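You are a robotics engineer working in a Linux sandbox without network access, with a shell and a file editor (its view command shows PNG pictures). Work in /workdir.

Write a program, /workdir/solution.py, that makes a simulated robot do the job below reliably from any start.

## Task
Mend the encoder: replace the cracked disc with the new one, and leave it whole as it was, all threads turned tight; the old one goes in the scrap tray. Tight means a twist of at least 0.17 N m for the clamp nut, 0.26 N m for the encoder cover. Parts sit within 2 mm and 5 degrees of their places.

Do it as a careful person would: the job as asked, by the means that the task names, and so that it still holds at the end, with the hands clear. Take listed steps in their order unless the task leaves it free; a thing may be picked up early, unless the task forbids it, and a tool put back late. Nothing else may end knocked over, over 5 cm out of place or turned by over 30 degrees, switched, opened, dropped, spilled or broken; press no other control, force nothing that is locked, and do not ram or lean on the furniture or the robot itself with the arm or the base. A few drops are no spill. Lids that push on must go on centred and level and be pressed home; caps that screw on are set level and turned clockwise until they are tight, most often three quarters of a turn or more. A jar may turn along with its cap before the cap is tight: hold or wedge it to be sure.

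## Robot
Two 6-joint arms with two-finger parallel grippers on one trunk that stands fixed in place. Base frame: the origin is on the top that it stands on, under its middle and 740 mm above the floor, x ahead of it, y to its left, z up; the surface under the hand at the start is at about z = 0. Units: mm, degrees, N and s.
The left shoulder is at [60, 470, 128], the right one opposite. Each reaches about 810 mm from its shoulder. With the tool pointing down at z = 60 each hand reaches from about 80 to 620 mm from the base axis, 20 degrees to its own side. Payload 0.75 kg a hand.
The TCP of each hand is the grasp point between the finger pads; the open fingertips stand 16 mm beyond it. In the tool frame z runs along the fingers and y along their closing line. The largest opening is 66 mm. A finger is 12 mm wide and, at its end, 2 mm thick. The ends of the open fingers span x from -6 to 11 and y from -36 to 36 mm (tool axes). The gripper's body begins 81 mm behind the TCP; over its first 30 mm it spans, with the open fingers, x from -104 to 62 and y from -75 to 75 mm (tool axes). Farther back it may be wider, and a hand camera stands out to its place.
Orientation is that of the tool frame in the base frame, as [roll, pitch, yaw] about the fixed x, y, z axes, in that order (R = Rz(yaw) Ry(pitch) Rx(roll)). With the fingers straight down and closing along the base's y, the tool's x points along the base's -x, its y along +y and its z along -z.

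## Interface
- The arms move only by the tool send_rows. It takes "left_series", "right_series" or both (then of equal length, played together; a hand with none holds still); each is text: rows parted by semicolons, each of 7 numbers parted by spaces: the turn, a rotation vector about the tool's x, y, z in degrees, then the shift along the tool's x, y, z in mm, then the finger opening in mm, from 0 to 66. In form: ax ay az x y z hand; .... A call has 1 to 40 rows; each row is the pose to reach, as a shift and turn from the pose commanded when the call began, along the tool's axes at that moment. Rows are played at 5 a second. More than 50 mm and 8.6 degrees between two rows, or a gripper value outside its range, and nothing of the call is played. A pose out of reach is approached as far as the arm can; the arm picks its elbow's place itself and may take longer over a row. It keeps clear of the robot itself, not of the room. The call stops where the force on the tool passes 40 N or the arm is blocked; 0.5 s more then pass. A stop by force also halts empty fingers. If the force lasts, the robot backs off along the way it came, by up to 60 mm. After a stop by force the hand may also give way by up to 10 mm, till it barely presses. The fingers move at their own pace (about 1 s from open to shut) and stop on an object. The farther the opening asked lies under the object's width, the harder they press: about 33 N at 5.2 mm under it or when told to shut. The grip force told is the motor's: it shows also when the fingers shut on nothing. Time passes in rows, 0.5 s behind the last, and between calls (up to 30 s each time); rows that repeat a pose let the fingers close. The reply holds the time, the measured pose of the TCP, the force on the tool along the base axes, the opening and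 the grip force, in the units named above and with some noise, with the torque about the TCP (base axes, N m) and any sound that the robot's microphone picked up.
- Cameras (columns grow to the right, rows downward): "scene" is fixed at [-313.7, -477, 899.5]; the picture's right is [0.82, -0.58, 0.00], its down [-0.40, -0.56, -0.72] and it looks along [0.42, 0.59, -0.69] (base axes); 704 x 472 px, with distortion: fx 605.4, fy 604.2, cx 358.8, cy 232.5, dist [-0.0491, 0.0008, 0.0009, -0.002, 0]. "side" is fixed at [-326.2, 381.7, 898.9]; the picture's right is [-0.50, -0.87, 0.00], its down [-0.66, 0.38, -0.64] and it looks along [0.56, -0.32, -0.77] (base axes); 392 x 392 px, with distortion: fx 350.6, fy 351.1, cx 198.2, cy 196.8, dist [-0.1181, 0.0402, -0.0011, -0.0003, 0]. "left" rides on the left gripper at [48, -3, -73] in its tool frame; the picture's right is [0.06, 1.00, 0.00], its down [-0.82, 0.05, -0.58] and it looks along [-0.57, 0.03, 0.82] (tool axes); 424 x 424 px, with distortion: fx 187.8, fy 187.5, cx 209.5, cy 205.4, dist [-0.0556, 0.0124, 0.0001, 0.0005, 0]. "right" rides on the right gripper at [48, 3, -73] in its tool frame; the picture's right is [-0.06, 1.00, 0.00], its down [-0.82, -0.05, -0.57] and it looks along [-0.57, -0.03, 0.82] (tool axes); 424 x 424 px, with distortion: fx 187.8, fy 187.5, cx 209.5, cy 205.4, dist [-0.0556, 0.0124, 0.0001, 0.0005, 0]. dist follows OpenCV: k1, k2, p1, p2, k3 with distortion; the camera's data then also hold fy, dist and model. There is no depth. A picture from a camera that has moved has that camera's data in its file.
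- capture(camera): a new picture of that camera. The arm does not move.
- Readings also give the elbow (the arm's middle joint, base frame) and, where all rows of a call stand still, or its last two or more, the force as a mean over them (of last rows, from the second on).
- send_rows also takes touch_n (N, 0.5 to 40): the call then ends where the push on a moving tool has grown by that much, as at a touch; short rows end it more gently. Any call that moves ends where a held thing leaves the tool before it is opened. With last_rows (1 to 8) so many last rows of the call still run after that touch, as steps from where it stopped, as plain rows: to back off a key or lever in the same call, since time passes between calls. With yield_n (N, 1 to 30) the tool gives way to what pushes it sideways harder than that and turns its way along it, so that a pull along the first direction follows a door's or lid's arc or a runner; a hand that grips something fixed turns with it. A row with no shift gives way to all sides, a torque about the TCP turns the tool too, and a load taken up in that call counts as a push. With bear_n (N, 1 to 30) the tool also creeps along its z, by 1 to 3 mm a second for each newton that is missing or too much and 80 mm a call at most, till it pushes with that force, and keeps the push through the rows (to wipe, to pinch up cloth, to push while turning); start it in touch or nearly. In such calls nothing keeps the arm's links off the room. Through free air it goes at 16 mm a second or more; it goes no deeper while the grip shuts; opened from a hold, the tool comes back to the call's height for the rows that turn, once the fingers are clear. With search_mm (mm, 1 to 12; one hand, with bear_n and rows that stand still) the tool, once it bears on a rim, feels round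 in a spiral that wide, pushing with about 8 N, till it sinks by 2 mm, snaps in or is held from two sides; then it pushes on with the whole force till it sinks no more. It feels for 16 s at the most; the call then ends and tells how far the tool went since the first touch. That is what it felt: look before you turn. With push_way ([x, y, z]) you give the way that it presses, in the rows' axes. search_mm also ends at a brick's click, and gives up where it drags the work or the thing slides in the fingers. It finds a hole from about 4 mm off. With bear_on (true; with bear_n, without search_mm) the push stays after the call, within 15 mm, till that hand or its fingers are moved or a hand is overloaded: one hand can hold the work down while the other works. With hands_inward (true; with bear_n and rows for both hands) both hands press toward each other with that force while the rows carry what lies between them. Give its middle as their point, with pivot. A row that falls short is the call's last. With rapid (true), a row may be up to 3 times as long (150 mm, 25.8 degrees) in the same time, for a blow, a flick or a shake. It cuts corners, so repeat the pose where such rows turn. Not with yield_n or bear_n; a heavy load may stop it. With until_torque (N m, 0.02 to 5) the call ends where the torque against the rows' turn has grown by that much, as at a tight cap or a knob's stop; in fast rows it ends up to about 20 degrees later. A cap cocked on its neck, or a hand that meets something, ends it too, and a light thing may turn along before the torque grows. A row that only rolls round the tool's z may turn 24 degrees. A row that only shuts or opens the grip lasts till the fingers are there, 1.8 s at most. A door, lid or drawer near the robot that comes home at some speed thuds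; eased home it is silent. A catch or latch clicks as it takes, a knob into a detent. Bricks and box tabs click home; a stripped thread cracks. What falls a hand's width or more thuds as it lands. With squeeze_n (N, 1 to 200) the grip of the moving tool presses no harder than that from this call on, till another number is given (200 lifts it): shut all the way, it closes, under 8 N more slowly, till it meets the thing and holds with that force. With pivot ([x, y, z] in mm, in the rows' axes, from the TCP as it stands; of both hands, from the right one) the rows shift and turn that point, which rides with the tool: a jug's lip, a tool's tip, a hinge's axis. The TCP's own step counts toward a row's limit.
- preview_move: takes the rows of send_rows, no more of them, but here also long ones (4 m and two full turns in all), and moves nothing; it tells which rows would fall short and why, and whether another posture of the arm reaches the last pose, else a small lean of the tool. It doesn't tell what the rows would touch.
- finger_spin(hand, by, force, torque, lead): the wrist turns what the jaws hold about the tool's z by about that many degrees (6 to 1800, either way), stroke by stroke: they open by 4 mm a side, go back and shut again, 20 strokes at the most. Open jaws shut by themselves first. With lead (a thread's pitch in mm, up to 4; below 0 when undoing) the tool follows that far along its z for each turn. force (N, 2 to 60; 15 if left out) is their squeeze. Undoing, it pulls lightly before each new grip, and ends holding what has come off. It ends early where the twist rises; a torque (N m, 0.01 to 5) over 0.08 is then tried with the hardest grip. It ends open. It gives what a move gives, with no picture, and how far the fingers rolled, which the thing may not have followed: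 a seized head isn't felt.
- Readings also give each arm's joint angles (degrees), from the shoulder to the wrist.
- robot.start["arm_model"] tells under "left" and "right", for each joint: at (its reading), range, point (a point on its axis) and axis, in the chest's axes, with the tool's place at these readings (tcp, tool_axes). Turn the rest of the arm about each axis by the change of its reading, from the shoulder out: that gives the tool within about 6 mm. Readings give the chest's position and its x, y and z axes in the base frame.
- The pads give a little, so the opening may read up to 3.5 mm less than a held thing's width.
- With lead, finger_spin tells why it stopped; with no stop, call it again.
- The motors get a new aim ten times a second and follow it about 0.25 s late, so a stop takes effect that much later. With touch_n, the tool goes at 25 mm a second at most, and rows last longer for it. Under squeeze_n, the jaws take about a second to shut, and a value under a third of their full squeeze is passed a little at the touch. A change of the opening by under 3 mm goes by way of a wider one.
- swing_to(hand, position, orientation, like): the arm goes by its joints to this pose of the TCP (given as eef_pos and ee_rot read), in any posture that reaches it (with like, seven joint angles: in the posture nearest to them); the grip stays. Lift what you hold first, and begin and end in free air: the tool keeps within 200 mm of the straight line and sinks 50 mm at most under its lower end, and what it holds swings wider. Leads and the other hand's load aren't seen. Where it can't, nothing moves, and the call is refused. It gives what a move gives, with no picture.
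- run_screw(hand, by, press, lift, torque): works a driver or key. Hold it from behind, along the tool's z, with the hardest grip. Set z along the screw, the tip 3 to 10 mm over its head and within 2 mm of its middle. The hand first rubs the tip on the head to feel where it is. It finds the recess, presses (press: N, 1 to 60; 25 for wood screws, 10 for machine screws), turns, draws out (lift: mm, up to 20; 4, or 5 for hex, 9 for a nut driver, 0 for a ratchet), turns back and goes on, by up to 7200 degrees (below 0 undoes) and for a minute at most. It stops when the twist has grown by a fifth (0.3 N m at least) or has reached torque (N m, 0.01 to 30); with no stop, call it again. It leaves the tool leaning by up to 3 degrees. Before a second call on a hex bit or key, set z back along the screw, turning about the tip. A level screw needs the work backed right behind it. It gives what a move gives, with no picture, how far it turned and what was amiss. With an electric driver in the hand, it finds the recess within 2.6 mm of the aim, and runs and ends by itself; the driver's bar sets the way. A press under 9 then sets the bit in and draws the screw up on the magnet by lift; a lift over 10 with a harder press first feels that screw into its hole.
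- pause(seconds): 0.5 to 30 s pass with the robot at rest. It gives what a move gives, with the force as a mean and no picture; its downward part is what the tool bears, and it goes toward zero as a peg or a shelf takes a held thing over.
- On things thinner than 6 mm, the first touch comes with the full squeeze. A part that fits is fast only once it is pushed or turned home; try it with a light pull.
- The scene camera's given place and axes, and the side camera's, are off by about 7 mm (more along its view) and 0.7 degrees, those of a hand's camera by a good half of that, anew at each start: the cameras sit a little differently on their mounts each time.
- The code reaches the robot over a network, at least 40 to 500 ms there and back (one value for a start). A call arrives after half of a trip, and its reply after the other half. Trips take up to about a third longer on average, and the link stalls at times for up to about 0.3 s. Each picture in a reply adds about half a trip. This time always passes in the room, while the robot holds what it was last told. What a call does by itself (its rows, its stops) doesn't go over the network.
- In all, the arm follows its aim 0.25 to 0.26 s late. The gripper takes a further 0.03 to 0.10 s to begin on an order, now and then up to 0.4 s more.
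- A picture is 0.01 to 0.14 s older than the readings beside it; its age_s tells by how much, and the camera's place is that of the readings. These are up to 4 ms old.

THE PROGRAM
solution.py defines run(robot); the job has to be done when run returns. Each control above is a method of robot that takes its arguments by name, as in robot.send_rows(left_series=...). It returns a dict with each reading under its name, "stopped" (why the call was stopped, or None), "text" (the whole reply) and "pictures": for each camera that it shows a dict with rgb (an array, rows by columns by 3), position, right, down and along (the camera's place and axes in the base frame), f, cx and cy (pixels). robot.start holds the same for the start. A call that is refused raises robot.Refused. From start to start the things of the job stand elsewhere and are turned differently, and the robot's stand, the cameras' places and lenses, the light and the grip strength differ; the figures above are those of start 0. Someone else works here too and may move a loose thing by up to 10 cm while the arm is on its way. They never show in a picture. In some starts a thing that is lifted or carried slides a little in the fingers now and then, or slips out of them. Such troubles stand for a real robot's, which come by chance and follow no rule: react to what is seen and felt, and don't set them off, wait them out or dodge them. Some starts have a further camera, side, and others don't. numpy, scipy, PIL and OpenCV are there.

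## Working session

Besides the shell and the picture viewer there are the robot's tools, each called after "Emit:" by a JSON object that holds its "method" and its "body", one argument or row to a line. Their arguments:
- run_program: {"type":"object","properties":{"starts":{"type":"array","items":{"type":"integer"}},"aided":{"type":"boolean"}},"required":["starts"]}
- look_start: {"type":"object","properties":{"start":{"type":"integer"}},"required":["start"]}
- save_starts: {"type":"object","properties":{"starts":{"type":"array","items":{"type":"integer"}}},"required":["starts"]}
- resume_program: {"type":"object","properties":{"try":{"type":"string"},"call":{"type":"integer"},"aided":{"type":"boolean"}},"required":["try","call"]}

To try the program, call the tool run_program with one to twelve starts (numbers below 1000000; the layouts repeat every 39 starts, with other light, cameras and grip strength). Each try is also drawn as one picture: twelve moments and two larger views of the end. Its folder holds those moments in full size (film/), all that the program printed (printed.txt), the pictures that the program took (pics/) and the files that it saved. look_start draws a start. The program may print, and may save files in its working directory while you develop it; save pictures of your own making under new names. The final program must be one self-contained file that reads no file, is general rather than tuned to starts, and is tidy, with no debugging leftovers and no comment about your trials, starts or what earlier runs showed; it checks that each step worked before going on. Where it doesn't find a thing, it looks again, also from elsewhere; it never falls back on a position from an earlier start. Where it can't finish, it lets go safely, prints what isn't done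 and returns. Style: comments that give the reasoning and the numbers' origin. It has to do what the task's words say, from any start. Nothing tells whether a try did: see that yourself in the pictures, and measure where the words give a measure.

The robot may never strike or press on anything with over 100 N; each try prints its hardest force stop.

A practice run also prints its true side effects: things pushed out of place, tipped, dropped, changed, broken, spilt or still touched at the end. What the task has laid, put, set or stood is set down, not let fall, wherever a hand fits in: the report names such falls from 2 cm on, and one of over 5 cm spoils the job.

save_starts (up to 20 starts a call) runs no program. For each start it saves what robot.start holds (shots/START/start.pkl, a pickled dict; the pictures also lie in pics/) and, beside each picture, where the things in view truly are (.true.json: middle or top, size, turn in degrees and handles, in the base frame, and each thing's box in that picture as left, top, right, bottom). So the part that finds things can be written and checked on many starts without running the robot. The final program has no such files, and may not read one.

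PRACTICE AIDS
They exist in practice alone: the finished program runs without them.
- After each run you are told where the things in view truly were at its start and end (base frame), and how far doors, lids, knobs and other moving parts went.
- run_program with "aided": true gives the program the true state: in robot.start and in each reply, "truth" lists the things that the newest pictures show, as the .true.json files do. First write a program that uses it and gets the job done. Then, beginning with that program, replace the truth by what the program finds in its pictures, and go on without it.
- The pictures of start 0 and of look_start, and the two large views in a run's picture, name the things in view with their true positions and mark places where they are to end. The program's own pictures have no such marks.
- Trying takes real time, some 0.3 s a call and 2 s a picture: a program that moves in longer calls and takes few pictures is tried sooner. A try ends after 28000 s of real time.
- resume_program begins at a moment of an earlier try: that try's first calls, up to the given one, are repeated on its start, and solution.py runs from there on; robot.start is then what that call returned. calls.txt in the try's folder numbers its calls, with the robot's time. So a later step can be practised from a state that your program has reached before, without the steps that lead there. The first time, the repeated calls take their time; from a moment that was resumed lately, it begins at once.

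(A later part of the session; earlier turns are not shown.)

```bash
cd /workdir && wc -l src/* && cat src/5_arm*
```

```text
   90 src/1_geometry.py
  166 src/2_shapes.py
  173 src/3_vision.py
  114 src/4_table.py
  301 src/5_arm.py
  310 src/6_scene.py
  371 src/7_job.py
 1525 total
# --------------------------------------------------------------------- arm

JOINTS = [0, 1, 3, 4, 5, 6]  # the third of the seven readings is no joint
# Friction lets each joint rest this far behind its command, as measured with
# small moves to and fro: up to 4 mm at the tool, each way.
PLAY = np.array([0.3, 0.52, 0.48, 0.12, 0.17, 0.3])
TRAVEL_HEIGHT = 170  # the open hand and the smaller parts pass 35 mm over the closed encoder
TRAVEL_REACH = 500   # farther out, the tool can't point down at that height
FLIP = turn(x=180)   # from a part's axes to those of a tool that points down on it


class Arm:
    """The left arm, moved to true poses in spite of friction and wrong readings."""

    def __init__(self, robot):
        self.robot = robot
        start, model = robot.start, robot.start["arm_model"]["left"]
        chest = pose(start["chest position"], np.array(start["chest axes"]).T)
        self.pivots = apply(chest, model["point"])[JOINTS]
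        self.axes = unit(np.array(model["axis"])[JOINTS] @ chest[:3, :3].T)
        self.limits = np.array(model["range"])[JOINTS]
        self.base = self.pivots[0, :2]
        self.first_joints = np.array(model["at"])[JOINTS]
        self.first_pose = read_pose(start, "left")
        self.joints = self.first_joints.copy()  # as read
        self.offsets = np.zeros(6)              # true less read
        self.slack = np.zeros(6)                # commanded less read
        self.told_mount = inv(self.first_pose) @ View(start["pictures"]["left"]).pose
        self.mount = self.told_mount            # the camera in tool axes
        self.opening = 66.0                     # as commanded
        self.width = start["left_gripper_width"]
        self.holding = None

    def forward(self, joints):
        """The tool's pose, and its change (mm, degrees) per degree of each joint."""
        chain, axes, pivots = np.eye(4), [], []
        for axis, pivot, turned in zip(self.axes, self.pivots,
                                       rotation(self.axes * (joints - self.first_joints)[:, None])):
            axes.append(chain[:3, :3] @ axis)
            pivots.append(apply(chain, pivot))
            chain = chain @ pose(pivot - turned @ pivot, turned)
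        tool = chain @ self.first_pose
        return tool, np.c_[np.radians(np.cross(axes, tool[:3, 3] - pivots)), axes].T

    def inverse(self, goal, joints):
        """Newton's steps from these joints to the goal; None if it isn't reached."""
        for _ in range(40):
            tool, slope = self.forward(joints)
            miss = np.r_[goal[:3, 3] - tool[:3, 3], rotvec(goal[:3, :3] @ tool[:3, :3].T)]
            if abs(miss).max() < 0.01:
                return joints
            step = np.linalg.lstsq(slope, miss, rcond=1e-4)[0]
            joints = joints + step / max(1, abs(step).max() / 20)
        return None

    def solve(self, goal):
        """The readings at which the tool truly is at the goal, or None."""
        bearing = heading(goal[:2, 3] - self.base)
        roll = (heading(goal[:2, 0]) - bearing) % 360 - 180
        # Start from the usual posture: elbow up, tool down.
        joints = self.inverse(goal, np.array([-bearing, 0, 100, 0, 80, roll]))
        if joints is None:
            return None
        joints = joints - self.offsets
        inside = (joints > self.limits[:, 0] + 2) & (joints < self.limits[:, 1] - 2)
        return joints if inside.all() else None

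    @property
    def tool(self):
        return self.forward(self.joints + self.offsets)[0]

    @property
    def roll_now(self):
        return self.joints[5] + self.offsets[5]

    def facing(self, frame, roll):
        """The upright frame, spun so that a tool over it has its wrist at `roll`."""
        return untwisted(frame, turn(z=heading(frame[:2, 3] - self.base) + 180 + roll))

    def note(self, reading, asked=0.0):
        """Take in a pose reading; what was asked for and not done is slack."""
        joints = self.inverse(reading, self.joints + asked)
        if joints is None:
            raise Trouble("the arm's reading fits no posture")
        self.slack = np.clip(self.slack + asked - (joints - self.joints), -PLAY, PLAY)
        self.joints = joints

    def send(self, series, asked=0.0, **stops):
        reply = self.robot.send_rows(left_series=series, **stops)
        self.note(read_pose(reply, "left"), asked)
        self.width = reply["left_gripper_width"]
        # The pads give by up to 3.5 mm; anything less is no longer the part.
        if self.holding and self.width < self.holding.width - 5:
            part, self.holding = self.holding, None
            raise Slipped(f"the {part.name} slipped out of the fingers")
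        return reply

    def path(self, start, end, shares):
        """Joints along a way that arcs round the arm's base, at these shares of it."""
        ends = [self.forward(joints + self.offsets)[0][:3, 3] for joints in (start, end)]
        polar = np.array([(norm(p[:2] - self.base), heading(p[:2] - self.base), p[2]) for p in ends])
        path = []
        for share in shares:
            rough = start + share * (end - start) + self.offsets
            radius, bearing, z = polar[0] + share * (polar[1] - polar[0])
            place = apply(shift(*self.base) @ turn(z=bearing), (radius, 0, z))
            exact = self.inverse(pose(place, self.forward(rough)[0][:3, :3]), rough)
            path.append((rough if exact is None else exact) - self.offsets)
        return path

    def go(self, goal, pace=30, **stops):
        """One move, of up to `pace` mm a row. Returns why it stopped, if it did."""
        end = self.solve(goal)
        if end is None:
            raise Trouble("the arm can't reach there")
        between = inv(self.tool) @ goal
        # Easing in and out makes the fastest row 1.5 times the mean one.
        count = min(38, 1 + int(1.5 * max(norm(between[:3, 3]) / pace,
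                                          abs(end - self.joints)[[0, 3, 4, 5]].sum() / 7)))
        shares = np.arange(1, count + 1) / count
        if not stops:
            shares = shares ** 2 * (3 - 2 * shares)
        # Each joint's command leads by its play, on the side it moves to. The
        # lead builds up over the first tenth of a degree, so noise doesn't flip it.
        start = self.joints + self.slack
        last, slack, commands = self.joints, self.slack, []
        for joints in self.path(self.joints, end, shares):
            last, slack = joints, np.clip(slack + 8 * (joints - last), -PLAY, PLAY)
            commands.append(joints + slack)
        back = inv(self.forward(start)[0])
        steps = [back @ self.forward(command)[0] for command in commands]
        # Two rows of rest let the arm catch up before the reading.
        return self.send(as_series(steps + 2 * steps[-1:], self.opening),
                         commands[-1] - start, **stops)["stopped"]

    def move(self, goal, within=6.0):
        """Move through free air, and again until the tool is within so many mm.

        The joints stick and slip, so each try ends about 1 mm off, at random.
        """
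        for _ in range(10):
            miss = inv(goal) @ self.tool
            if (norm(miss[:2, 3]) < within and abs(miss[2, 3]) < within + 0.7
                    and tilt(miss) < 1.2 and abs(heading(miss[:, 0])) < 5):
                break
            stopped = self.go(goal)
            if stopped:
                raise Trouble(f"the arm met something: {stopped}")

    def lower(self, goal, beyond=0.0):
        """Creep to the goal and so far below it, or to a touch on the way there."""
        touch = 8
        for _ in range(8):
            before = self.tool[2, 3]
            if not self.go(shift(z=-beyond) @ goal, pace=4, touch_n=touch):
                return
            # Friction alone can pass for a touch. Then the next try gets on; far out,
            # where friction shows as up to 10 N, it may need a higher mark for that.
            stalled = before - self.tool[2, 3] < 1
            if stalled and (touch > 8 or self.tool[2, 3] - goal[2, 3] < 5):
                return
            touch = 14 if stalled else 8

    def feel_down(self):
        """Bear on with 8 N, circling by up to 3 mm, till the held part sinks no more."""
        self.send(as_series(2 * [np.eye(4)], self.opening), bear_n=8, search_mm=3)
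        self.slack = np.zeros(6)

    def overhead(self, tool):
        out = tool[:2, 3] - self.base
        place = self.base + out * min(1, TRAVEL_REACH / norm(out))
        # The cover hangs lowest, and may slide by 20 mm more before it is lost.
        height = TRAVEL_HEIGHT + 20 * (self.holding is COVER)
        return pose((*place, max(tool[2, 3], height)), tool[:3, :3])

    def travel(self, goal):
        """Go up, across and down; a short way needs no detour."""
        end = self.solve(goal)
        if end is None:
            raise Trouble("the arm can't reach there")
        if norm(goal[:2, 3] - self.tool[:2, 3]) > 25 or abs(end[5] - self.joints[5]) > 25:
            self.move(self.overhead(self.tool))
            if abs(end[5] - self.joints[5]) > 60:
                self.roll(end[5] - self.joints[5])
            self.move(self.overhead(goal))
        self.move(goal)

    def reaches(self, above, goal):
        """Whether the arm gets from overhead to both poses, clear of the robot itself."""
        # The goal may yet turn out to lie some mm lower, or nearer to the arm's foot.
        nearer = shift(*8 * unit(self.base - goal[:2, 3]), -4) @ goal
        stations = [self.solve(tool) for tool in
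                    (self.overhead(self.tool), self.overhead(above), above, goal, nearer)]
        if any(joints is None for joints in stations):
            return False
        path = stations[:1] + self.path(*stations[:2], (0.25, 0.5, 0.75, 1)) + stations[2:]
        back = inv(self.forward(self.joints + self.slack)[0])
        series = as_series([back @ self.forward(joints)[0] for joints in path], self.opening)
        try:
            return "fall short" not in self.robot.preview_move(left_series=series)["text"]
        except self.robot.Refused:
            return False

    def roll(self, angle, rise=0.0, rest=0, **stops):
        """Turn the wrist alone; above 0 is anticlockwise as seen from above.

        Rows of rest at the end make the reading of the torque a mean.
        """
        count = int(np.ceil(abs(angle) / 20))
        shares = np.minimum(np.arange(1, count + rest + 1) / count, 1)
        series = ";".join(f"0 0 {-angle * share:.3f} 0 0 {-rise * share:.3f} {self.opening}"
                          for share in shares)
        asked = np.linalg.lstsq(self.forward(self.joints)[1], [0, 0, rise, 0, 0, 0], rcond=1e-4)[0]
        return self.send(series, asked + (0, 0, 0, 0, 0, angle), **stops)

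    def open(self, opening):
        self.holding, self.opening = None, opening
        self.send(as_series(2 * [np.eye(4)], opening))

    def close_on(self, part):
        """Shut with the full grip, and check that what is held is as wide as the part."""
        self.opening = 0.0
        for _ in range(2):  # the gripper now and then starts late
            self.send(as_series(3 * [np.eye(4)], 0))
            if self.width < part.width + 1.5:
                break
        if not -4 < self.width - part.width < 2.5:
            raise Trouble(f"the fingers missed the {part.name}")
        self.holding = part

    def look(self):
        """A picture of the hand camera, with the joints at which it was taken."""
        view = View(self.robot.capture(camera="left")["pictures"]["left"])
        self.note(view.pose @ inv(self.told_mount))
        view.joints = self.joints
        view.pose = self.tool @ self.mount
        view.mask_fingers(self.tool, self.width)
        return view

    def find_mount(self):
        """Find how the camera sits on the hand, from the fingers in its pictures.

        It is told to about 4 mm and 0.4 degrees. With wide and with narrow
        jaws, the fingers stand against different backgrounds.
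        """
        fits = []
        for opening in 40, 66:
            self.open(opening)
            view = View(self.robot.capture(camera="left")["pictures"]["left"])
            view.pose = self.told_mount
            fits.append(locate(view, finger_shape(self.width), [np.eye(4)], (10, 9, 12),
                               (5, 5, 5, 0.4, 0.4, 0.4)))
        good = [tool for tool, match in fits if match > 0.75]
        if good:
            mean = pose(np.mean([tool[:3, 3] for tool in good], 0),
                        rotation(np.mean([rotvec(tool[:3, :3]) for tool in good], 0)))
            self.mount = inv(mean) @ self.told_mount
        return bool(good)

    def calibrate(self, sightings):
        """Fit the joints' offsets to views of the encoder; returns its pose.

        A sighting is the joints as read and the encoder's pose in the camera.
        The encoder stands level, on the table, and the same for every view.
        """
        def stand(values):
            return shift(*values[6:9]) @ turn(z=values[9])

        def misses(values):
            result = []
            for joints, seen in sightings:
                camera = self.forward(joints + values[:6])[0] @ self.mount
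                miss = inv(stand(values)) @ camera @ seen
                # A fit is good to about 1/300 of its distance and 0.3 degrees.
                result += [apply(miss, (0, 0, 60)) - (0, 0, 60), rotvec(miss[:3, :3])]
                result[-2:] = result[-2] * 300 / norm(seen[:3, 3]), result[-1] / 0.3
            # The tool is read 2 to 6 degrees wrong, mostly at the light wrist joints.
            return np.concatenate(result + [values[:6] / (1, 1, 1, 2, 2, 4), values[8:9] / 3])

        joints, seen = sightings[-1]
        first = self.forward(joints + self.offsets)[0] @ self.mount @ seen
        values = least_squares(misses, np.r_[self.offsets, first[:3, 3], heading(first[:, 0])],
                               loss="soft_l1").x
        self.offsets = values[:6]
        return stand(values)


def park_right_arm(robot):
    """Move the right hand to its own side, if it hangs over the left one's work."""
    for _ in range(3):
        reply = robot.pause(seconds=0.5)
        tool = read_pose(reply, "right")
        if tool[1, 3] < -250:
            return
        # Stretched across, it can only rise as it draws in toward its shoulder.
        places = np.linspace(tool[:3, 3], (230, -380, 300), 25)[1:]
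        steps = [inv(tool) @ pose(place, tool[:3, :3]) for place in places]
        robot.send_rows(right_series=as_series(steps, np.clip(reply["right_gripper_width"], 0, 66)))
    raise Trouble("the right arm doesn't get out of the way")
```

```bash
cd /workdir && cat src/7_job*
```

```text
# --------------------------------------------------------------------- job

STROKE = 300      # of the wrist's 350 degrees
TRAY_REACH = 566  # the tool still points down there when a disc is over the rim


def raised(tool, by):
    """The tool drawn back along its fingers."""
    return tool @ shift(z=-by)


class Job:
    def __init__(self, robot):
        self.robot = robot
        self.arm = Arm(robot)
        self.scene = Scene(self.arm)
        self.failed_rolls = []  # the wrist's roll at each mishap of the present step

    def tool_for(self, frame, roll, hold):
        """The tool's pose for a part at `frame` that is held as in `hold`."""
        # The part is round, so the tool may go round its axis, to the nearest to upright.
        upright = self.scene.over(frame[:2, 3], 0, roll)
        return untwisted(frame, upright @ hold) @ inv(hold)

    def best_roll(self, part, frame, *holds):
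        """A roll of the wrist that keeps the hand clear in these holds; None if none does."""
        tools = {roll: [self.tool_for(frame, roll, hold) for hold in holds]
                 for roll in range(-160, 161, 10)}
        gaps = {roll: min(self.scene.clearance(tool, part) for tool in tools[roll])
                for roll in tools}

        def cost(roll):
            # A gap of 12 mm is ample. Beyond that, the less roll the better, and
            # the more nearly level the two fingertips are.
            failures = sum(abs(roll - failed) < 25 for failed in self.failed_rolls)
            return (abs(roll) / 30 + 5 * failures - min(gaps[roll], 12)
                    + 20 * abs(tools[roll][0][2, 1]))

        for roll in sorted(tools, key=cost):
            if gaps[roll] > 0 and all(abs(tool[2, 1]) < 0.28  # the sine of 16 degrees
                                      and self.arm.reaches(raised(tool, HOVER), tool)
                                      for tool in tools[roll]):
                return roll
        return None

    def surround(self, part, roll, hold, see):
        """Bring the open fingers round a part, which `see` finds in a view."""
        arm = self.arm
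        for _ in range(4):
            goal = self.tool_for(see(arm.look(), part), roll, hold)
            miss = (inv(goal) @ arm.tool)[:3, 3]
            if norm(miss) < 8:
                return arm.move(goal, within=1.2)
            if norm(miss[:2]) > 3:  # line up above it first
                arm.move(raised(arm.tool, max(0, HOVER + miss[2])))
                arm.move(raised(goal, HOVER), within=2)
            arm.lower(goal)
            if arm.tool[2, 3] - goal[2, 3] > 6:
                raise Trouble(f"the fingers met something on their way to the {part.name}")
        raise Trouble(f"the hand doesn't settle round the {part.name}")

    def surround_fitted(self, part, roll):
        arm, scene = self.arm, self.scene
        goal = self.tool_for(scene.encoder @ shift(z=scene.fitted[part]), roll, nominal_hold(part))
        arm.open(part.opening)
        if norm(goal[:3, 3] - arm.tool[:3, 3]) > 8:
            arm.travel(raised(goal, HOVER))
        elif abs(roll - arm.roll_now) > 8:
            arm.roll(roll - arm.roll_now)
        self.surround(part, roll, nominal_hold(part), scene.see_fitted)

    def lift(self, part, hold):
        """Draw the gripped part straight up, and see how it is held."""
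        arm, scene = self.arm, self.scene
        clear = part.entry + 10 - scene.fitted[part] if part in scene.fitted else 25
        scene.in_hand = scene.gripped = hold
        scene.lying[part] = arm.tool @ scene.in_hand
        scene.fitted.pop(part, None)
        if arm.go(shift(z=clear) @ arm.tool, pace=8):
            raise Trouble(f"the {part.name} caught on something")
        arm.move(arm.overhead(arm.tool))
        scene.see_held(arm.look())

    def unscrew(self, part):
        """Turn a part off its thread, and end holding it."""
        arm, scene = self.arm, self.scene
        rise = part.pitch * STROKE / 360
        for _ in range(int((part.loose - part.seat) / rise) + 5):
            self.surround_fitted(part, -STROKE / 2)
            arm.close_on(part)
            arm.roll(STROKE, rise)
            scene.fitted[part] = min(scene.fitted[part] + rise, part.loose)
            if scene.fitted[part] > part.loose - 1:
                # The arm is soft: on a thread that still holds, this is a light pull.
                before = arm.tool
                arm.go(raised(before, 5), pace=4)
                if arm.tool[2, 3] - before[2, 3] > 2:
                    return
                arm.go(raised(arm.tool, -4), pace=4)
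        raise Trouble(f"the {part.name} doesn't come off its thread")

    def pick_up(self, part, holds):
        """Take a part from the table, in the first of these holds that has room."""
        arm, scene = self.arm, self.scene
        for hold in holds:
            roll = self.best_roll(part, scene.lying[part], hold)
            if roll is not None:
                arm.travel(raised(self.tool_for(scene.lying[part], roll, hold), HOVER))
                self.surround(part, roll, hold, scene.see_lying)
                arm.close_on(part)
                return self.lift(part, hold)
        raise Trouble(f"the hand can't get at the {part.name}")

    def turn_up(self, part):
        """Turn a toppled nut back: the hand leans one way to take it, the other to set it down."""
        # Gripped nearer the tips than usual, for these must stay off the table.
        out = 5 if tilt(self.scene.lying[part]) < 135 else 9
        self.pick_up(part, [shift(PAD_MIDDLE, 0, out) @ swung(part, nominal_hold(part), way * swing)
                            for swing in range(45, 181, 15) for way in (-1, 1)])
        self.set_aside(part)

    def fetch(self, part):
        """Get a part into the hand, from the encoder or from the table."""
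        arm, scene = self.arm, self.scene
        hold = nominal_hold(part)
        if arm.holding is part:
            return
        if part not in scene.fitted:
            arm.open(part.opening)
            scene.find(part)
        if part not in scene.fitted:
            for _ in range(3):
                if tilt(scene.lying[part]) > 45:
                    self.turn_up(part)
            # A leaning disc needs a leaning hand, or else one that grips it askew.
            return self.pick_up(part, [swung(part, hold, swing) for swing in (0, -7, 7, -14, 14)])
        if part.threaded:
            self.unscrew(part)
        else:
            self.surround_fitted(part, 0)
            arm.close_on(part)
        self.lift(part, hold)

    def let_go(self, part):
        """Open, and draw back far enough to see the part whole."""
        self.arm.open(part.opening)
        self.arm.go(raised(self.arm.tool, HOVER), pace=15)

    def set_down(self, part, frame, roll, rest=0):
        """Lower the held part till it stands at this pose, or `rest` degrees short of it."""
        arm, scene = self.arm, self.scene

        def goal():
            return self.tool_for(frame, roll, swung(part, scene.in_hand, -rest))

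        arm.travel(shift(z=HOVER) @ goal())
        scene.see_held(arm.look())
        arm.move(shift(z=HOVER) @ goal(), within=3)
        arm.lower(goal(), beyond=15)  # the table's height is known to 6 mm or so
        if arm.tool[2, 3] - goal()[2, 3] > 10:
            scene.see_held(arm.look())
        if arm.tool[2, 3] - goal()[2, 3] > 10:
            scene.bare &= norm(GRID - frame[:2, 3], axis=2) > part.radius
            raise Trouble(f"something lies where the {part.name} was to go")
        standing = arm.tool @ scene.in_hand
        scene.lying[part] = standing if abs(rest) > 45 else shift(*standing[:2, 3], frame[2, 3])
        self.let_go(part)
        scene.see_lying(arm.look(), part)

    def set_aside(self, part):
        """Set the held part on a free place, as nearly upright as the hand can lean."""
        scene = self.scene
        swing = swing_of(scene.in_hand)
        way, places = np.sign(swing), scene.free_places(part)
        # The nut rights itself from up to 30 degrees. Failing that, it is laid on
        # its side, so that the hand can take it again leaning by 45 degrees.
        for rest in [angle for angle in (0, 8, 16) if angle < abs(swing) + 1] + [90] * (part is NUT):
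            holds = [swung(part, scene.in_hand, -way * rest)]
            if rest == 90:
                holds.append(swung(part, scene.in_hand, -swing - way * 45))
            for place in places:
                frame = shift(*place, scene.table)
                roll = self.best_roll(part, frame, *holds)
                if roll is not None:
                    return self.set_down(part, frame, roll, way * rest)
        raise Trouble(f"there is no room for the {part.name}")

    def put_on(self, part):
        """Bring the held part over the encoder's axis, slide it down and let go."""
        arm, scene = self.arm, self.scene
        roll = STROKE / 2 if part.threaded else 0

        def tool_at(height):
            return self.tool_for(scene.encoder @ shift(z=height), roll, scene.in_hand)

        def foot():
            return (inv(scene.encoder) @ arm.tool @ scene.in_hand)[:3, 3]

        if scene.held_loosely():
            raise Trouble(f"the {part.name} has slid in the fingers")
        arm.travel(tool_at(part.entry + HOVER))
        for gap, within in (HOVER, 4), (15, 2), (5, 0.8):
            for _ in range(4):
                arm.move(tool_at(part.entry + gap), within)
                view = arm.look()
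                scene.see_encoder(view)
                seen = scene.see_held(view)
                if scene.held_loosely():
                    raise Trouble(f"the {part.name} has slid in the fingers")
                if seen and norm(foot()[:2]) < within + 0.3:
                    break
            if norm(foot()[:2]) > within + 2 or not seen:
                raise Trouble(f"the {part.name} doesn't line up with the encoder")
        arm.lower(tool_at(part.loose), beyond=5)
        if foot()[2] > part.loose + 2.5:  # it stands on an edge, or jams
            arm.feel_down()
        if foot()[2] > part.loose + 2.5:
            raise Trouble(f"the {part.name} didn't slide on")
        scene.fitted[part] = part.loose
        del scene.lying[part]
        arm.open(part.opening)

    def screw_home(self, part):
        """Run a part down its thread until it meets its seat."""
        arm, scene = self.arm, self.scene
        sink, binding = part.pitch * STROKE / 360, 0
        for _ in range(int((part.loose - part.seat) / sink) + 6):
            self.surround_fitted(part, STROKE / 2)
            arm.close_on(part)
            # Aiming 3 mm too low pushes with 7 N, so that the thread catches.
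            push = 3 if scene.fitted[part] > part.loose - 1.5 else 0
            reply = arm.roll(-STROKE, -sink - push, until_torque=0.15)
            # Running free, thread and wrist together show 0.12 N m at most.
            resisted = reply["stopped"] or reply["left_moment"][2] > 0.18
            if resisted and scene.fitted[part] - sink < part.seat + 0.8:
                return
            scene.fitted[part] = max(scene.fitted[part] - sink, part.seat)
            binding = binding + 1 if resisted else 0
            if binding > 1:
                break
        self.unscrew(part)
        self.lift(part, nominal_hold(part))
        raise Trouble(f"the {part.name} doesn't run down its thread")

    def tighten(self, part):
        """Turn a seated part on in small steps; returns the twist reached (N m)."""
        arm = self.arm

        def step():
            return arm.roll(-4, rest=3)["left_moment"][2]

        # The wrist's friction shows as a torque too: measure it with open fingers.
        self.surround_fitted(part, 90)
        friction = np.mean([step() for _ in range(4)][1:])
        arm.close_on(part)
        twists = [step() - friction]
        # Go on to well over the mark, or till the pads slip: 24 degrees with no gain.
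        while len(twists) < 30 and len(twists) - np.argmax(twists) <= 6:
            twists.append(step() - friction)
            if min(twists[-2:]) > 1.6 * part.tight:
                break
        return sorted(twists)[-2]  # the highest may be noise

    # The steps. Each can be begun again after a mishap.

    def get_ready(self):
        arm = self.arm
        park_right_arm(self.robot)
        arm.move(shift(z=max(0, LOOKOUT_HEIGHT - arm.tool[2, 3])) @ arm.tool)
        for tool in self.scene.lookouts():
            arm.travel(tool)
            if arm.find_mount():
                return self.scene.survey()
        raise Trouble("the hand camera doesn't show the fingers")

    def take_off(self, part):
        self.fetch(part)
        self.set_aside(part)

    def scrap(self, part):
        arm, scene = self.arm, self.scene
        self.fetch(part)
        scene.find_tray()
        # The disc has 22 mm of room or more each way, so it may stop 15 mm short
        # of the tray's middle. Beyond that, the tool leans out to reach.
        out = scene.tray - arm.base
        place = scene.tray - unit(out) * np.clip(norm(out) - TRAY_REACH, 0, 15)
        for lean in 0, 8, 16, 24:
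            frame = (shift(*place, scene.table + 4 + part.radius * np.sin(np.radians(lean)))
                     @ turn(*lean * np.cross((*unit(out), 0), (0, 0, 1))))
            roll = self.best_roll(part, frame, scene.in_hand)
            if roll is not None:
                break
        else:
            raise Trouble("the hand can't get into the tray")
        self.set_down(part, frame, roll)
        # The tray is loose too. Within 35 mm of its middle, the disc is inside the rim.
        scene.find_tray()
        if norm(scene.lying[part][:2, 3] - scene.tray) > 35:
            raise Trouble(f"the {part.name} isn't in the tray")

    def fit(self, part):
        arm, scene = self.arm, self.scene
        if part not in scene.fitted:
            self.fetch(part)
            self.put_on(part)
        if part.threaded:
            self.screw_home(part)
            twist = self.tighten(part)
            print(f"The {part.name} is turned to {twist:.2f} N m.")
            if twist < part.tight:
                raise Trouble(f"the {part.name} isn't tight")
        self.let_go(part)
        for _ in range(4):
            if scene.measure_height(arm.look(), part, FAIR_MATCH):
                break
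            arm.roll(-np.copysign(70, arm.roll_now))  # glare goes with the way of looking
        else:
            scene.lying[part] = scene.encoder @ shift(z=scene.fitted.pop(part))
            raise Trouble(f"the {part.name} doesn't show on the encoder")
        if abs(scene.fitted[part] - part.seat) > 1.8:
            self.fetch(part)
            raise Trouble(f"the {part.name} wasn't on its seat")

    def back_off(self):
        """Get clear above the work; only a part that is off the encoder stays held."""
        arm = self.arm
        if arm.holding is None or arm.holding in self.scene.fitted:
            arm.open(max(arm.opening, min(arm.width + 16, 66)))
        if arm.tool[2, 3] < TRAVEL_HEIGHT - 10:
            arm.go(shift(z=HOVER) @ arm.tool, pace=15)
            arm.go(arm.overhead(arm.tool))

    def attempt(self, step, *parts):
        """Try a step a few times, getting clear after each mishap; True if it worked."""
        self.failed_rolls = []
        for number in range(8):
            try:
                if number:
                    self.back_off()
                if self.arm.holding and (number % 2 == 0 or self.scene.held_loosely()):
                    self.set_aside(self.arm.holding)  # a new grip may do better
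                step(*parts)
                return True
            except (Trouble, self.robot.Refused) as trouble:
                print(f"Mishap: {trouble}.")
                self.failed_rolls.append(self.arm.roll_now)
        return False

    def withdraw(self):
        """End with an empty hand, well above the work."""
        self.back_off()
        if self.arm.holding:
            self.set_aside(self.arm.holding)
        self.arm.travel(self.scene.lookouts()[0])


def run(robot):
    job = Job(robot)
    steps = [("find the things", job.get_ready),
             ("take off the cover", job.take_off, COVER),
             ("take off the clamp nut", job.take_off, NUT),
             ("scrap the old disc", job.scrap, OLD_DISC),
             ("fit the new disc", job.fit, NEW_DISC),
             ("screw on the clamp nut", job.fit, NUT),
             ("screw on the cover", job.fit, COVER)]
    while steps and job.attempt(*steps[0][1:]):
        del steps[0]
    if not job.attempt(job.withdraw):
        steps.append(("get the hand clear",))
    print(f"Not done: {', '.join(step[0] for step in steps)}." if steps else "Done.")
```

```bash
cd /workdir && cat src/1_geometry.py src/6_scene.py
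```

```text
"""Replace the cracked code disc of the angle encoder, with the left arm.

The cover and the clamp nut are unscrewed and set aside, the old disc goes into
the scrap tray, the new one onto the shaft, and nut and cover are screwed tight.

The arm's readings are millimetres and degrees off, and the bores forgive about
2 mm. So each step is steered by the hand camera: outlines of known size are
fitted to the edges in its pictures, which gives the pose of the encoder, of a
part on the table, and of a part between the fingers.

Lengths are in mm, angles in degrees, poses are 4 x 4 matrices in the base
frame. A part's own frame has its origin in the middle of its foot, z up.
"""
from dataclasses import dataclass

import cv2
import numpy as np
from numpy.linalg import inv, norm
from scipy.optimize import least_squares
from scipy.spatial.transform import Rotation


class Trouble(Exception):
    """A step did not come out as it should."""


class Slipped(Trouble):
    """The held part has left the fingers."""


# ---------------------------------------------------------------- geometry

def pose(place=(0, 0, 0), axes=np.eye(3)):
    result = np.eye(4)
    result[:3, :3], result[:3, 3] = axes, place
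    return result


def rotation(vector):
    return Rotation.from_rotvec(vector, degrees=True).as_matrix()


def rotvec(axes):
    return Rotation.from_matrix(axes).as_rotvec(degrees=True)


def shift(x=0.0, y=0.0, z=0.0):
    return pose((x, y, z))


def turn(x=0.0, y=0.0, z=0.0):
    return pose(axes=rotation((x, y, z)))


def apply(frame, points):
    return np.asarray(points, float) @ frame[:3, :3].T + frame[:3, 3]


def unit(vectors):
    return vectors / np.maximum(norm(vectors, axis=-1, keepdims=True), 1e-9)


def heading(vector):
    return np.degrees(np.arctan2(vector[1], vector[0]))


def tilt(frame):
    """The angle between a frame's z and that of the frame it is given in."""
    return np.degrees(np.arccos(np.clip(frame[2, 2], -1, 1)))


def untwisted(frame, like):
    """A round part's frame, spun about its own z to lie closest to `like`."""
    between = frame[:3, :3].T @ like[:3, :3]
    return frame @ turn(z=heading([between[0, 0] + between[1, 1],
                                   between[1, 0] - between[0, 1]]))


def read_pose(reply, hand):
    axes = Rotation.from_euler("xyz", reply[hand + "_ee_rot"], degrees=True)
    return pose(reply[hand + "_eef_pos"], axes.as_matrix())


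def as_series(steps, opening):
    """Poses relative to the start of a call, as the text that the arm takes."""
    return ";".join(" ".join(f"{value:.3f}" for value in
                             (*rotvec(step[:3, :3]), *step[:3, 3], opening))
                    for step in steps)


# ------------------------------------------------------------------- scene

# Places (radius, bearing) round the arm's base from which the hand camera sees
# all the table that the arm reaches; the fingertips pass over the leaflet.
LOOKOUTS = (180, -45), (180, -100), (320, -80), (440, -72)
LOOKOUT_HEIGHT = 295
HOVER = 45  # over a grip, the fingertips then clear the part by 20 mm or more
GOOD_MATCH = 0.5  # true fits have 0.7 or more of their outline on edges, false ones 0.3
FAIR_MATCH = 0.38  # enough where the place is known, or a nearer look will decide


def hand_points(opening):
    """Points on the fingers, the rail, the motor and the camera, in tool axes."""
    fingers = [(x, side * (opening / 2 + bulge), z) for side in (-1, 1)
               for z, bulge, *edges in ((15.5, 2, -2, 8), (0, 10, -8, 11), (-20, 17, -15, 15),
                                        (-40, 25, -22, 19), (-60, 32, -28, 23)) for x in edges]
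    rail = [(x, y, -81) for x in (-30, 30) for y in range(-75, 76, 25)]
    motor = [(x, y, z) for x in (-104, -80, -55) for y in (-25, 0, 25) for z in (-81, -135)]
    camera = [(x, y, -58) for x in (40, 62) for y in (-22, 0, 22)]
    return np.array(fingers + rail + motor + camera, float)


def nominal_hold(part):
    """A part's pose in tool axes. What is to be turned lies on the wrist's axis."""
    return shift(0 if part.threaded else PAD_MIDDLE, 0, part.grip) @ FLIP


def swung(part, hold, angle):
    """The hold, with the part swung round the line between the pads."""
    waist = pose(apply(hold, (0, 0, part.waist)))
    return waist @ turn(y=angle) @ inv(waist) @ hold


def swing_of(hold):
    return np.degrees(np.arctan2(-hold[0, 2], -hold[2, 2]))


def toppled_nuts(place, table):
    """The poses in which the nut can rest here other than upright."""
    return [shift(*place, table + NUT.height) @ FLIP] + [
        shift(*place, table + NUT.radius) @ turn(z=angle) @ turn(y=90) @ shift(z=-NUT.waist)
        for angle in range(0, 360, 30)]


class Scene:
    """Where things are, and the looking that keeps this true."""

    def __init__(self, arm):
        self.arm = arm
        self.stand = None    # the encoder as the arm was calibrated on it
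        self.encoder = None  # the encoder as last seen from close by
        self.leaflet = self.tray = self.carrier = self.bare = None
        self.fitted = {part: part.seat for part in (OLD_DISC, NUT, COVER)}  # heights
        self.lying = {}      # the poses of loose parts
        self.gripped = None  # the held part's pose in tool axes when the fingers shut,
        self.in_hand = None  # and as last seen

    @property
    def table(self):
        return self.stand[2, 3]

    def over(self, place, height, roll=0):
        return self.arm.facing(shift(*place, height), roll) @ FLIP

    def lookouts(self, roll=0):
        return [self.over(self.arm.base + radius * rotation((0, 0, bearing))[:2, 0],
                          LOOKOUT_HEIGHT, roll) for radius, bearing in LOOKOUTS]

    def look_from(self, tool):
        self.arm.travel(tool)
        return self.arm.look()

    def survey(self):
        """Find the encoder, calibrate the arm on it, and map the table."""
        arm, views, sightings = self.arm, [], []

        def sight(tool):
            view = self.look_from(tool)
            views.append(view)
            _, place = peaks(ring_votes(view, CLOSED_ENCODER, 0), 1)[0]
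            # The plate is square, so a quarter turn of guesses covers all.
            guesses = [shift(*place) @ turn(z=angle) for angle in (0, -36, -18, 18, 36)]
            frame, match = locate(view, CLOSED_ENCODER, guesses, (10, 10, 20), (30, 30, 30, 5, 5, 30))
            if match > 0.6:
                sightings.append((view.joints, inv(view.pose) @ frame))

        for roll in 0, 40, -40:
            if not sightings:
                for tool in self.lookouts(roll):
                    sight(tool)
        if not sightings:
            raise Trouble("the encoder is not to be seen")
        # Close views from three sides tell the wrist's offsets apart.
        place = arm.calibrate(sightings)[:2, 3]
        for roll in 90, -30, -150:
            sight(self.over(place, TRAVEL_HEIGHT, roll))
        self.stand = self.encoder = arm.calibrate(sightings)
        for view in views:
            view.pose = arm.forward(view.joints + arm.offsets)[0] @ arm.mount
        views = views[:-3]
        self.leaflet = find_leaflet(views, self.table)
        self.tray = find_colour(views, is_red, self.table + 14, 62)
        self.carrier = find_colour(views, is_blue, self.table + 6, 38)
        self.bare = bare_table(views, self.table)
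        fits = [fit for fit in (self.spot(view, NEW_DISC, FAIR_MATCH) for view in views) if fit]
        if fits:
            self.lying[NEW_DISC] = max(fits, key=lambda fit: fit[1])[0]

    def in_front(self, but=None):
        """The round things that may hide others, with their poses."""
        things = [(part.shape, self.encoder @ shift(z=z))
                  for part, z in self.fitted.items() if part is not but]
        if self.arm.holding not in (None, but, *self.fitted):
            things.append((self.arm.holding.shape, self.arm.tool @ self.in_hand))
        return things

    def see_encoder(self, view):
        expected = pose(self.encoder[:3, 3], self.stand[:3, :3])
        hiding = self.in_front() + [(BOARD, self.encoder)]
        frame, match = locate(view, HOUSING, [expected], (6, 6, 6), (3, 3, 3, 0.4, 0.4, 1),
                              covered_by=hiding)
        if match < GOOD_MATCH:
            raise Trouble("the encoder doesn't show clearly")
        self.encoder = frame

    def measure_height(self, view, part, least=GOOD_MATCH):
        """Measure how high a part sits on the encoder's axis; False if it doesn't show."""
        self.see_encoder(view)
        frame, match = locate(view, part.shape, [self.encoder @ shift(z=self.fitted[part])],
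                              (1.5, 1.5, 8), (0.4, 0.4, 5, 0.5, 0.5, 0.01))
        if match > least:
            self.fitted[part] = (inv(self.encoder) @ frame)[2, 3]
        return match > least

    def see_fitted(self, view, part):
        """A fitted part's pose. If glare hides it, the housing and its last height tell."""
        self.measure_height(view, part, FAIR_MATCH)
        return self.encoder @ shift(z=self.fitted[part])

    def see_held(self, view):
        """Measure the held part's pose, for it may have slid; False if it doesn't show."""
        part, tool = self.arm.holding, self.arm.tool
        # The pads centre it and square it across their closing line, tool y. It can
        # only slide toward their tips, and swing round the place where they press.
        changes = [(slide, swing) for slide in np.arange(0, part.height - part.grip + TIP, 9)
                   for swing in (0, -8, 8, -16, 16, -24, 24, -32, 32)[:5 if slide else 9]]
        if abs(swing_of(self.gripped)) > 30:  # too little of its outline shows to tell them apart
            del changes[1:]
        fits = []
        for slide, swing in changes:
            guess = tool @ shift(z=slide) @ swung(part, self.gripped, swing)
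            frame, match = locate(view, part.shape, [guess], (5, 2, 7),
                                  (3, 1, 3, 1, 3 if swing else 1, 0.01), tool[:3, :3])
            # A round part looks much alike either way, so a change must fit clearly better.
            fits.append((match - 0.08 * bool(swing) - abs(swing) / 400 - slide / 200, frame))
        match, frame = max(fits, key=lambda fit: fit[0])
        if match > FAIR_MATCH:
            self.in_hand = inv(tool) @ frame
        return match > FAIR_MATCH

    def held_loosely(self):
        """Whether the part has slid too far for the fingers to press it home."""
        slid = apply(self.in_hand - self.gripped, (0, 0, self.arm.holding.waist))
        return norm(slid) > 6 or abs(swing_of(self.in_hand)) > 22

    def fit_lying(self, view, part, frame, least=GOOD_MATCH):
        """Fit a part near this pose; a disc may lean on something by 15 degrees."""
        guesses, doubt = [frame], (1, 1, 12 if 45 < tilt(frame) < 135 else 0.01)
        if not part.threaded:
            doubt = 8, 8, 0.01
            guesses += [shift(*frame[:2, 3], self.table + 6) @ turn(z=angle) @ turn(x=11)
                        @ turn(z=-angle) for angle in range(0, 360, 60)]
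        frame, match = locate(view, part.shape, guesses, (6, 6, 8), (10, 10, 4, *doubt),
                              covered_by=self.in_front() + [(HOUSING, self.encoder)])
        if match > least and looks_warm(view, part, frame) == part.warm:
            return frame, match
        return None

    def see_lying(self, view, part):
        fit = self.fit_lying(view, part, self.lying[part])
        if not fit:
            raise Trouble(f"the {part.name} is no longer where it was")
        self.lying[part] = fit[0]
        return fit[0]

    def spot(self, view, part, least=GOOD_MATCH):
        """The best fit of a part anywhere on the table in this view, or None."""
        votes = ring_votes(view, part.shape, self.table)
        votes[self.off_table()] = -1
        for other, frame in self.lying.items():
            if other is not part:
                votes[norm(GRID - frame[:2, 3], axis=2) < 15] = -1
        fits = []
        for vote, place in peaks(votes, 3):
            if vote > 0.1:
                rests = toppled_nuts(place, self.table) if part is NUT else []
                fits += [self.fit_lying(view, part, frame, least)
                         for frame in [shift(*place, self.table)] + rests]
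        # Of so many toppled poses, one may fit as well as the upright one by chance.
        return max(filter(None, fits), key=lambda fit: fit[1] - 0.05 * (tilt(fit[0]) > 45),
                   default=None)

    def back_on_axis(self, view, part):
        """Whether a part that slipped over the encoder has slid back onto it."""
        self.fitted[part] = part.loose
        if not self.measure_height(view, part):
            del self.fitted[part]
        return part in self.fitted

    def find(self, part):
        """Look for a loose part where it last was, and then all over the table."""
        def leads():
            if part in self.lying:
                yield self.lying.pop(part)
            for tool in self.lookouts(0) + self.lookouts(50) + self.lookouts(-50):
                fit = self.spot(self.look_from(tool), part, FAIR_MATCH)
                if fit:
                    yield fit[0]

        for lead in leads():
            for roll in 0, 40:
                tool = self.arm.overhead(self.over(lead[:2, 3], 0, roll))
                view = self.look_from(tool)
                if norm(lead[:2, 3] - self.encoder[:2, 3]) < 50 and self.back_on_axis(view, part):
                    return
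                fit = self.spot(view, part)
                if fit:
                    self.lying[part] = fit[0]
                    return
        raise Trouble(f"the {part.name} is not to be seen")

    def find_tray(self):
        """Look at the tray past the old disc, until it shows where it is expected."""
        def leads():
            for _ in range(2):
                if self.tray is not None:
                    yield self.tray
            for bearing in -75, -90, -62:
                yield self.arm.base + 560 * rotation((0, 0, bearing))[:2, 0]
                if self.tray is not None:
                    yield self.tray

        for place in leads():
            # The camera sees freely along the fingers; leaning out, they reach.
            view = self.look_from(self.over(place, self.table) @ turn(y=-30) @ shift(-40, 0, -210))
            if self.arm.holding:
                view.mask(self.arm.holding.shape, self.arm.tool @ self.in_hand)
            else:
                view.mask(OLD_DISC.shape, self.lying[OLD_DISC])
            self.tray = find_colour([view], is_red, self.table + 14, 62)
            if self.tray is not None and norm(self.tray - place) < 25:
                return
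        raise Trouble("the scrap tray is not to be seen")

    def off_table(self):
        """The map's cells under the leaflet, the encoder's body and the robot."""
        cells = np.dstack([GRID, np.full(GRID.shape[:2], self.table)])
        taken = self.from_leaflet(cells) < 0
        for place, radius in (self.encoder[:2, 3], 50), ((0, 0), 50), (self.arm.base, 80):
            taken |= norm(GRID - place, axis=2) < radius
        return taken

    def from_leaflet(self, points):
        """How far points are from the leaflet's face; below 0 inside it."""
        if self.leaflet is None:
            return np.full(points.shape[:-1], np.inf)
        x, y, z = np.moveaxis(apply(inv(self.leaflet), points), -1, 0)
        # Its middle is only roughly known along its foot, hence the extra width.
        return np.maximum(0.9 * (0.5 * z - x), abs(y) - LEAFLET_WIDTH / 2 - 40)

    def obstacles(self, but):
        """Upright cylinders round all that stands about: place, radius, top."""
        things = [((0, 0), 50, 60), ((0, 0), 28, 600),                # the robot's mast
                  (self.arm.base, 105, 12), (self.arm.base, 55, 130),  # the arm's foot
                  (self.encoder[:2, 3], 88, 8), (self.encoder[:2, 3], 64, 35),  # plate, gland
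                  (self.encoder[:2, 3], 50, 54), (self.encoder[:2, 3], 35, 71),
                  (self.encoder[:2, 3], 13, 111)]
        if self.carrier is not None:
            things += [(self.carrier, 39, 6), (self.carrier, 11, 22)]  # plate and peg
        if self.tray is not None and but is not OLD_DISC:
            things.append((self.tray, 82, 24))
        return things + [(frame[:2, 3], part.radius, part.height)
                         for part, frame in self.lying.items() if part is not but]

    def clearance(self, tool, part):
        """The least gap between the hand, open for this part, and other things."""
        local = hand_points(part.opening)
        points = apply(tool, local)
        gaps = [np.maximum(norm(points[:, :2] - place, axis=1) - radius,
                           points[:, 2] - self.table - top)
                for place, radius, top in self.obstacles(part)]
        # Only the fingertips are meant to come near the table.
        over_table = points[:, 2] - self.table + np.where(local[:, 2] < 0, -8, 0)
        return np.min(gaps + [self.from_leaflet(points), np.where(over_table < 0, over_table, 99)])

    def free_places(self, part):
        """Places for a part on bare table, with room round it, near ones first."""
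        free = self.bare & ~self.off_table()
        for place, radius, _ in self.obstacles(part):
            free &= norm(GRID - place, axis=2) > radius
        room = cv2.distanceTransform(np.uint8(free), cv2.DIST_L2, 5) * CELL - part.radius
        # Nearer its base or its mast the arm is in its own way; 25 mm of room
        # is ample for the fingers and the map's errors.
        reach = norm(GRID - self.arm.base, axis=2)
        handy = (reach > 190) & (reach < 480) & (norm(GRID, axis=2) > 125) & (room > 10)
        score = np.minimum(room, 25) - 0.03 * norm(GRID - self.encoder[:2, 3], axis=2)
        return [place for value, place in peaks(np.where(handy, score, -np.inf), 12)
                if np.isfinite(value)]
```

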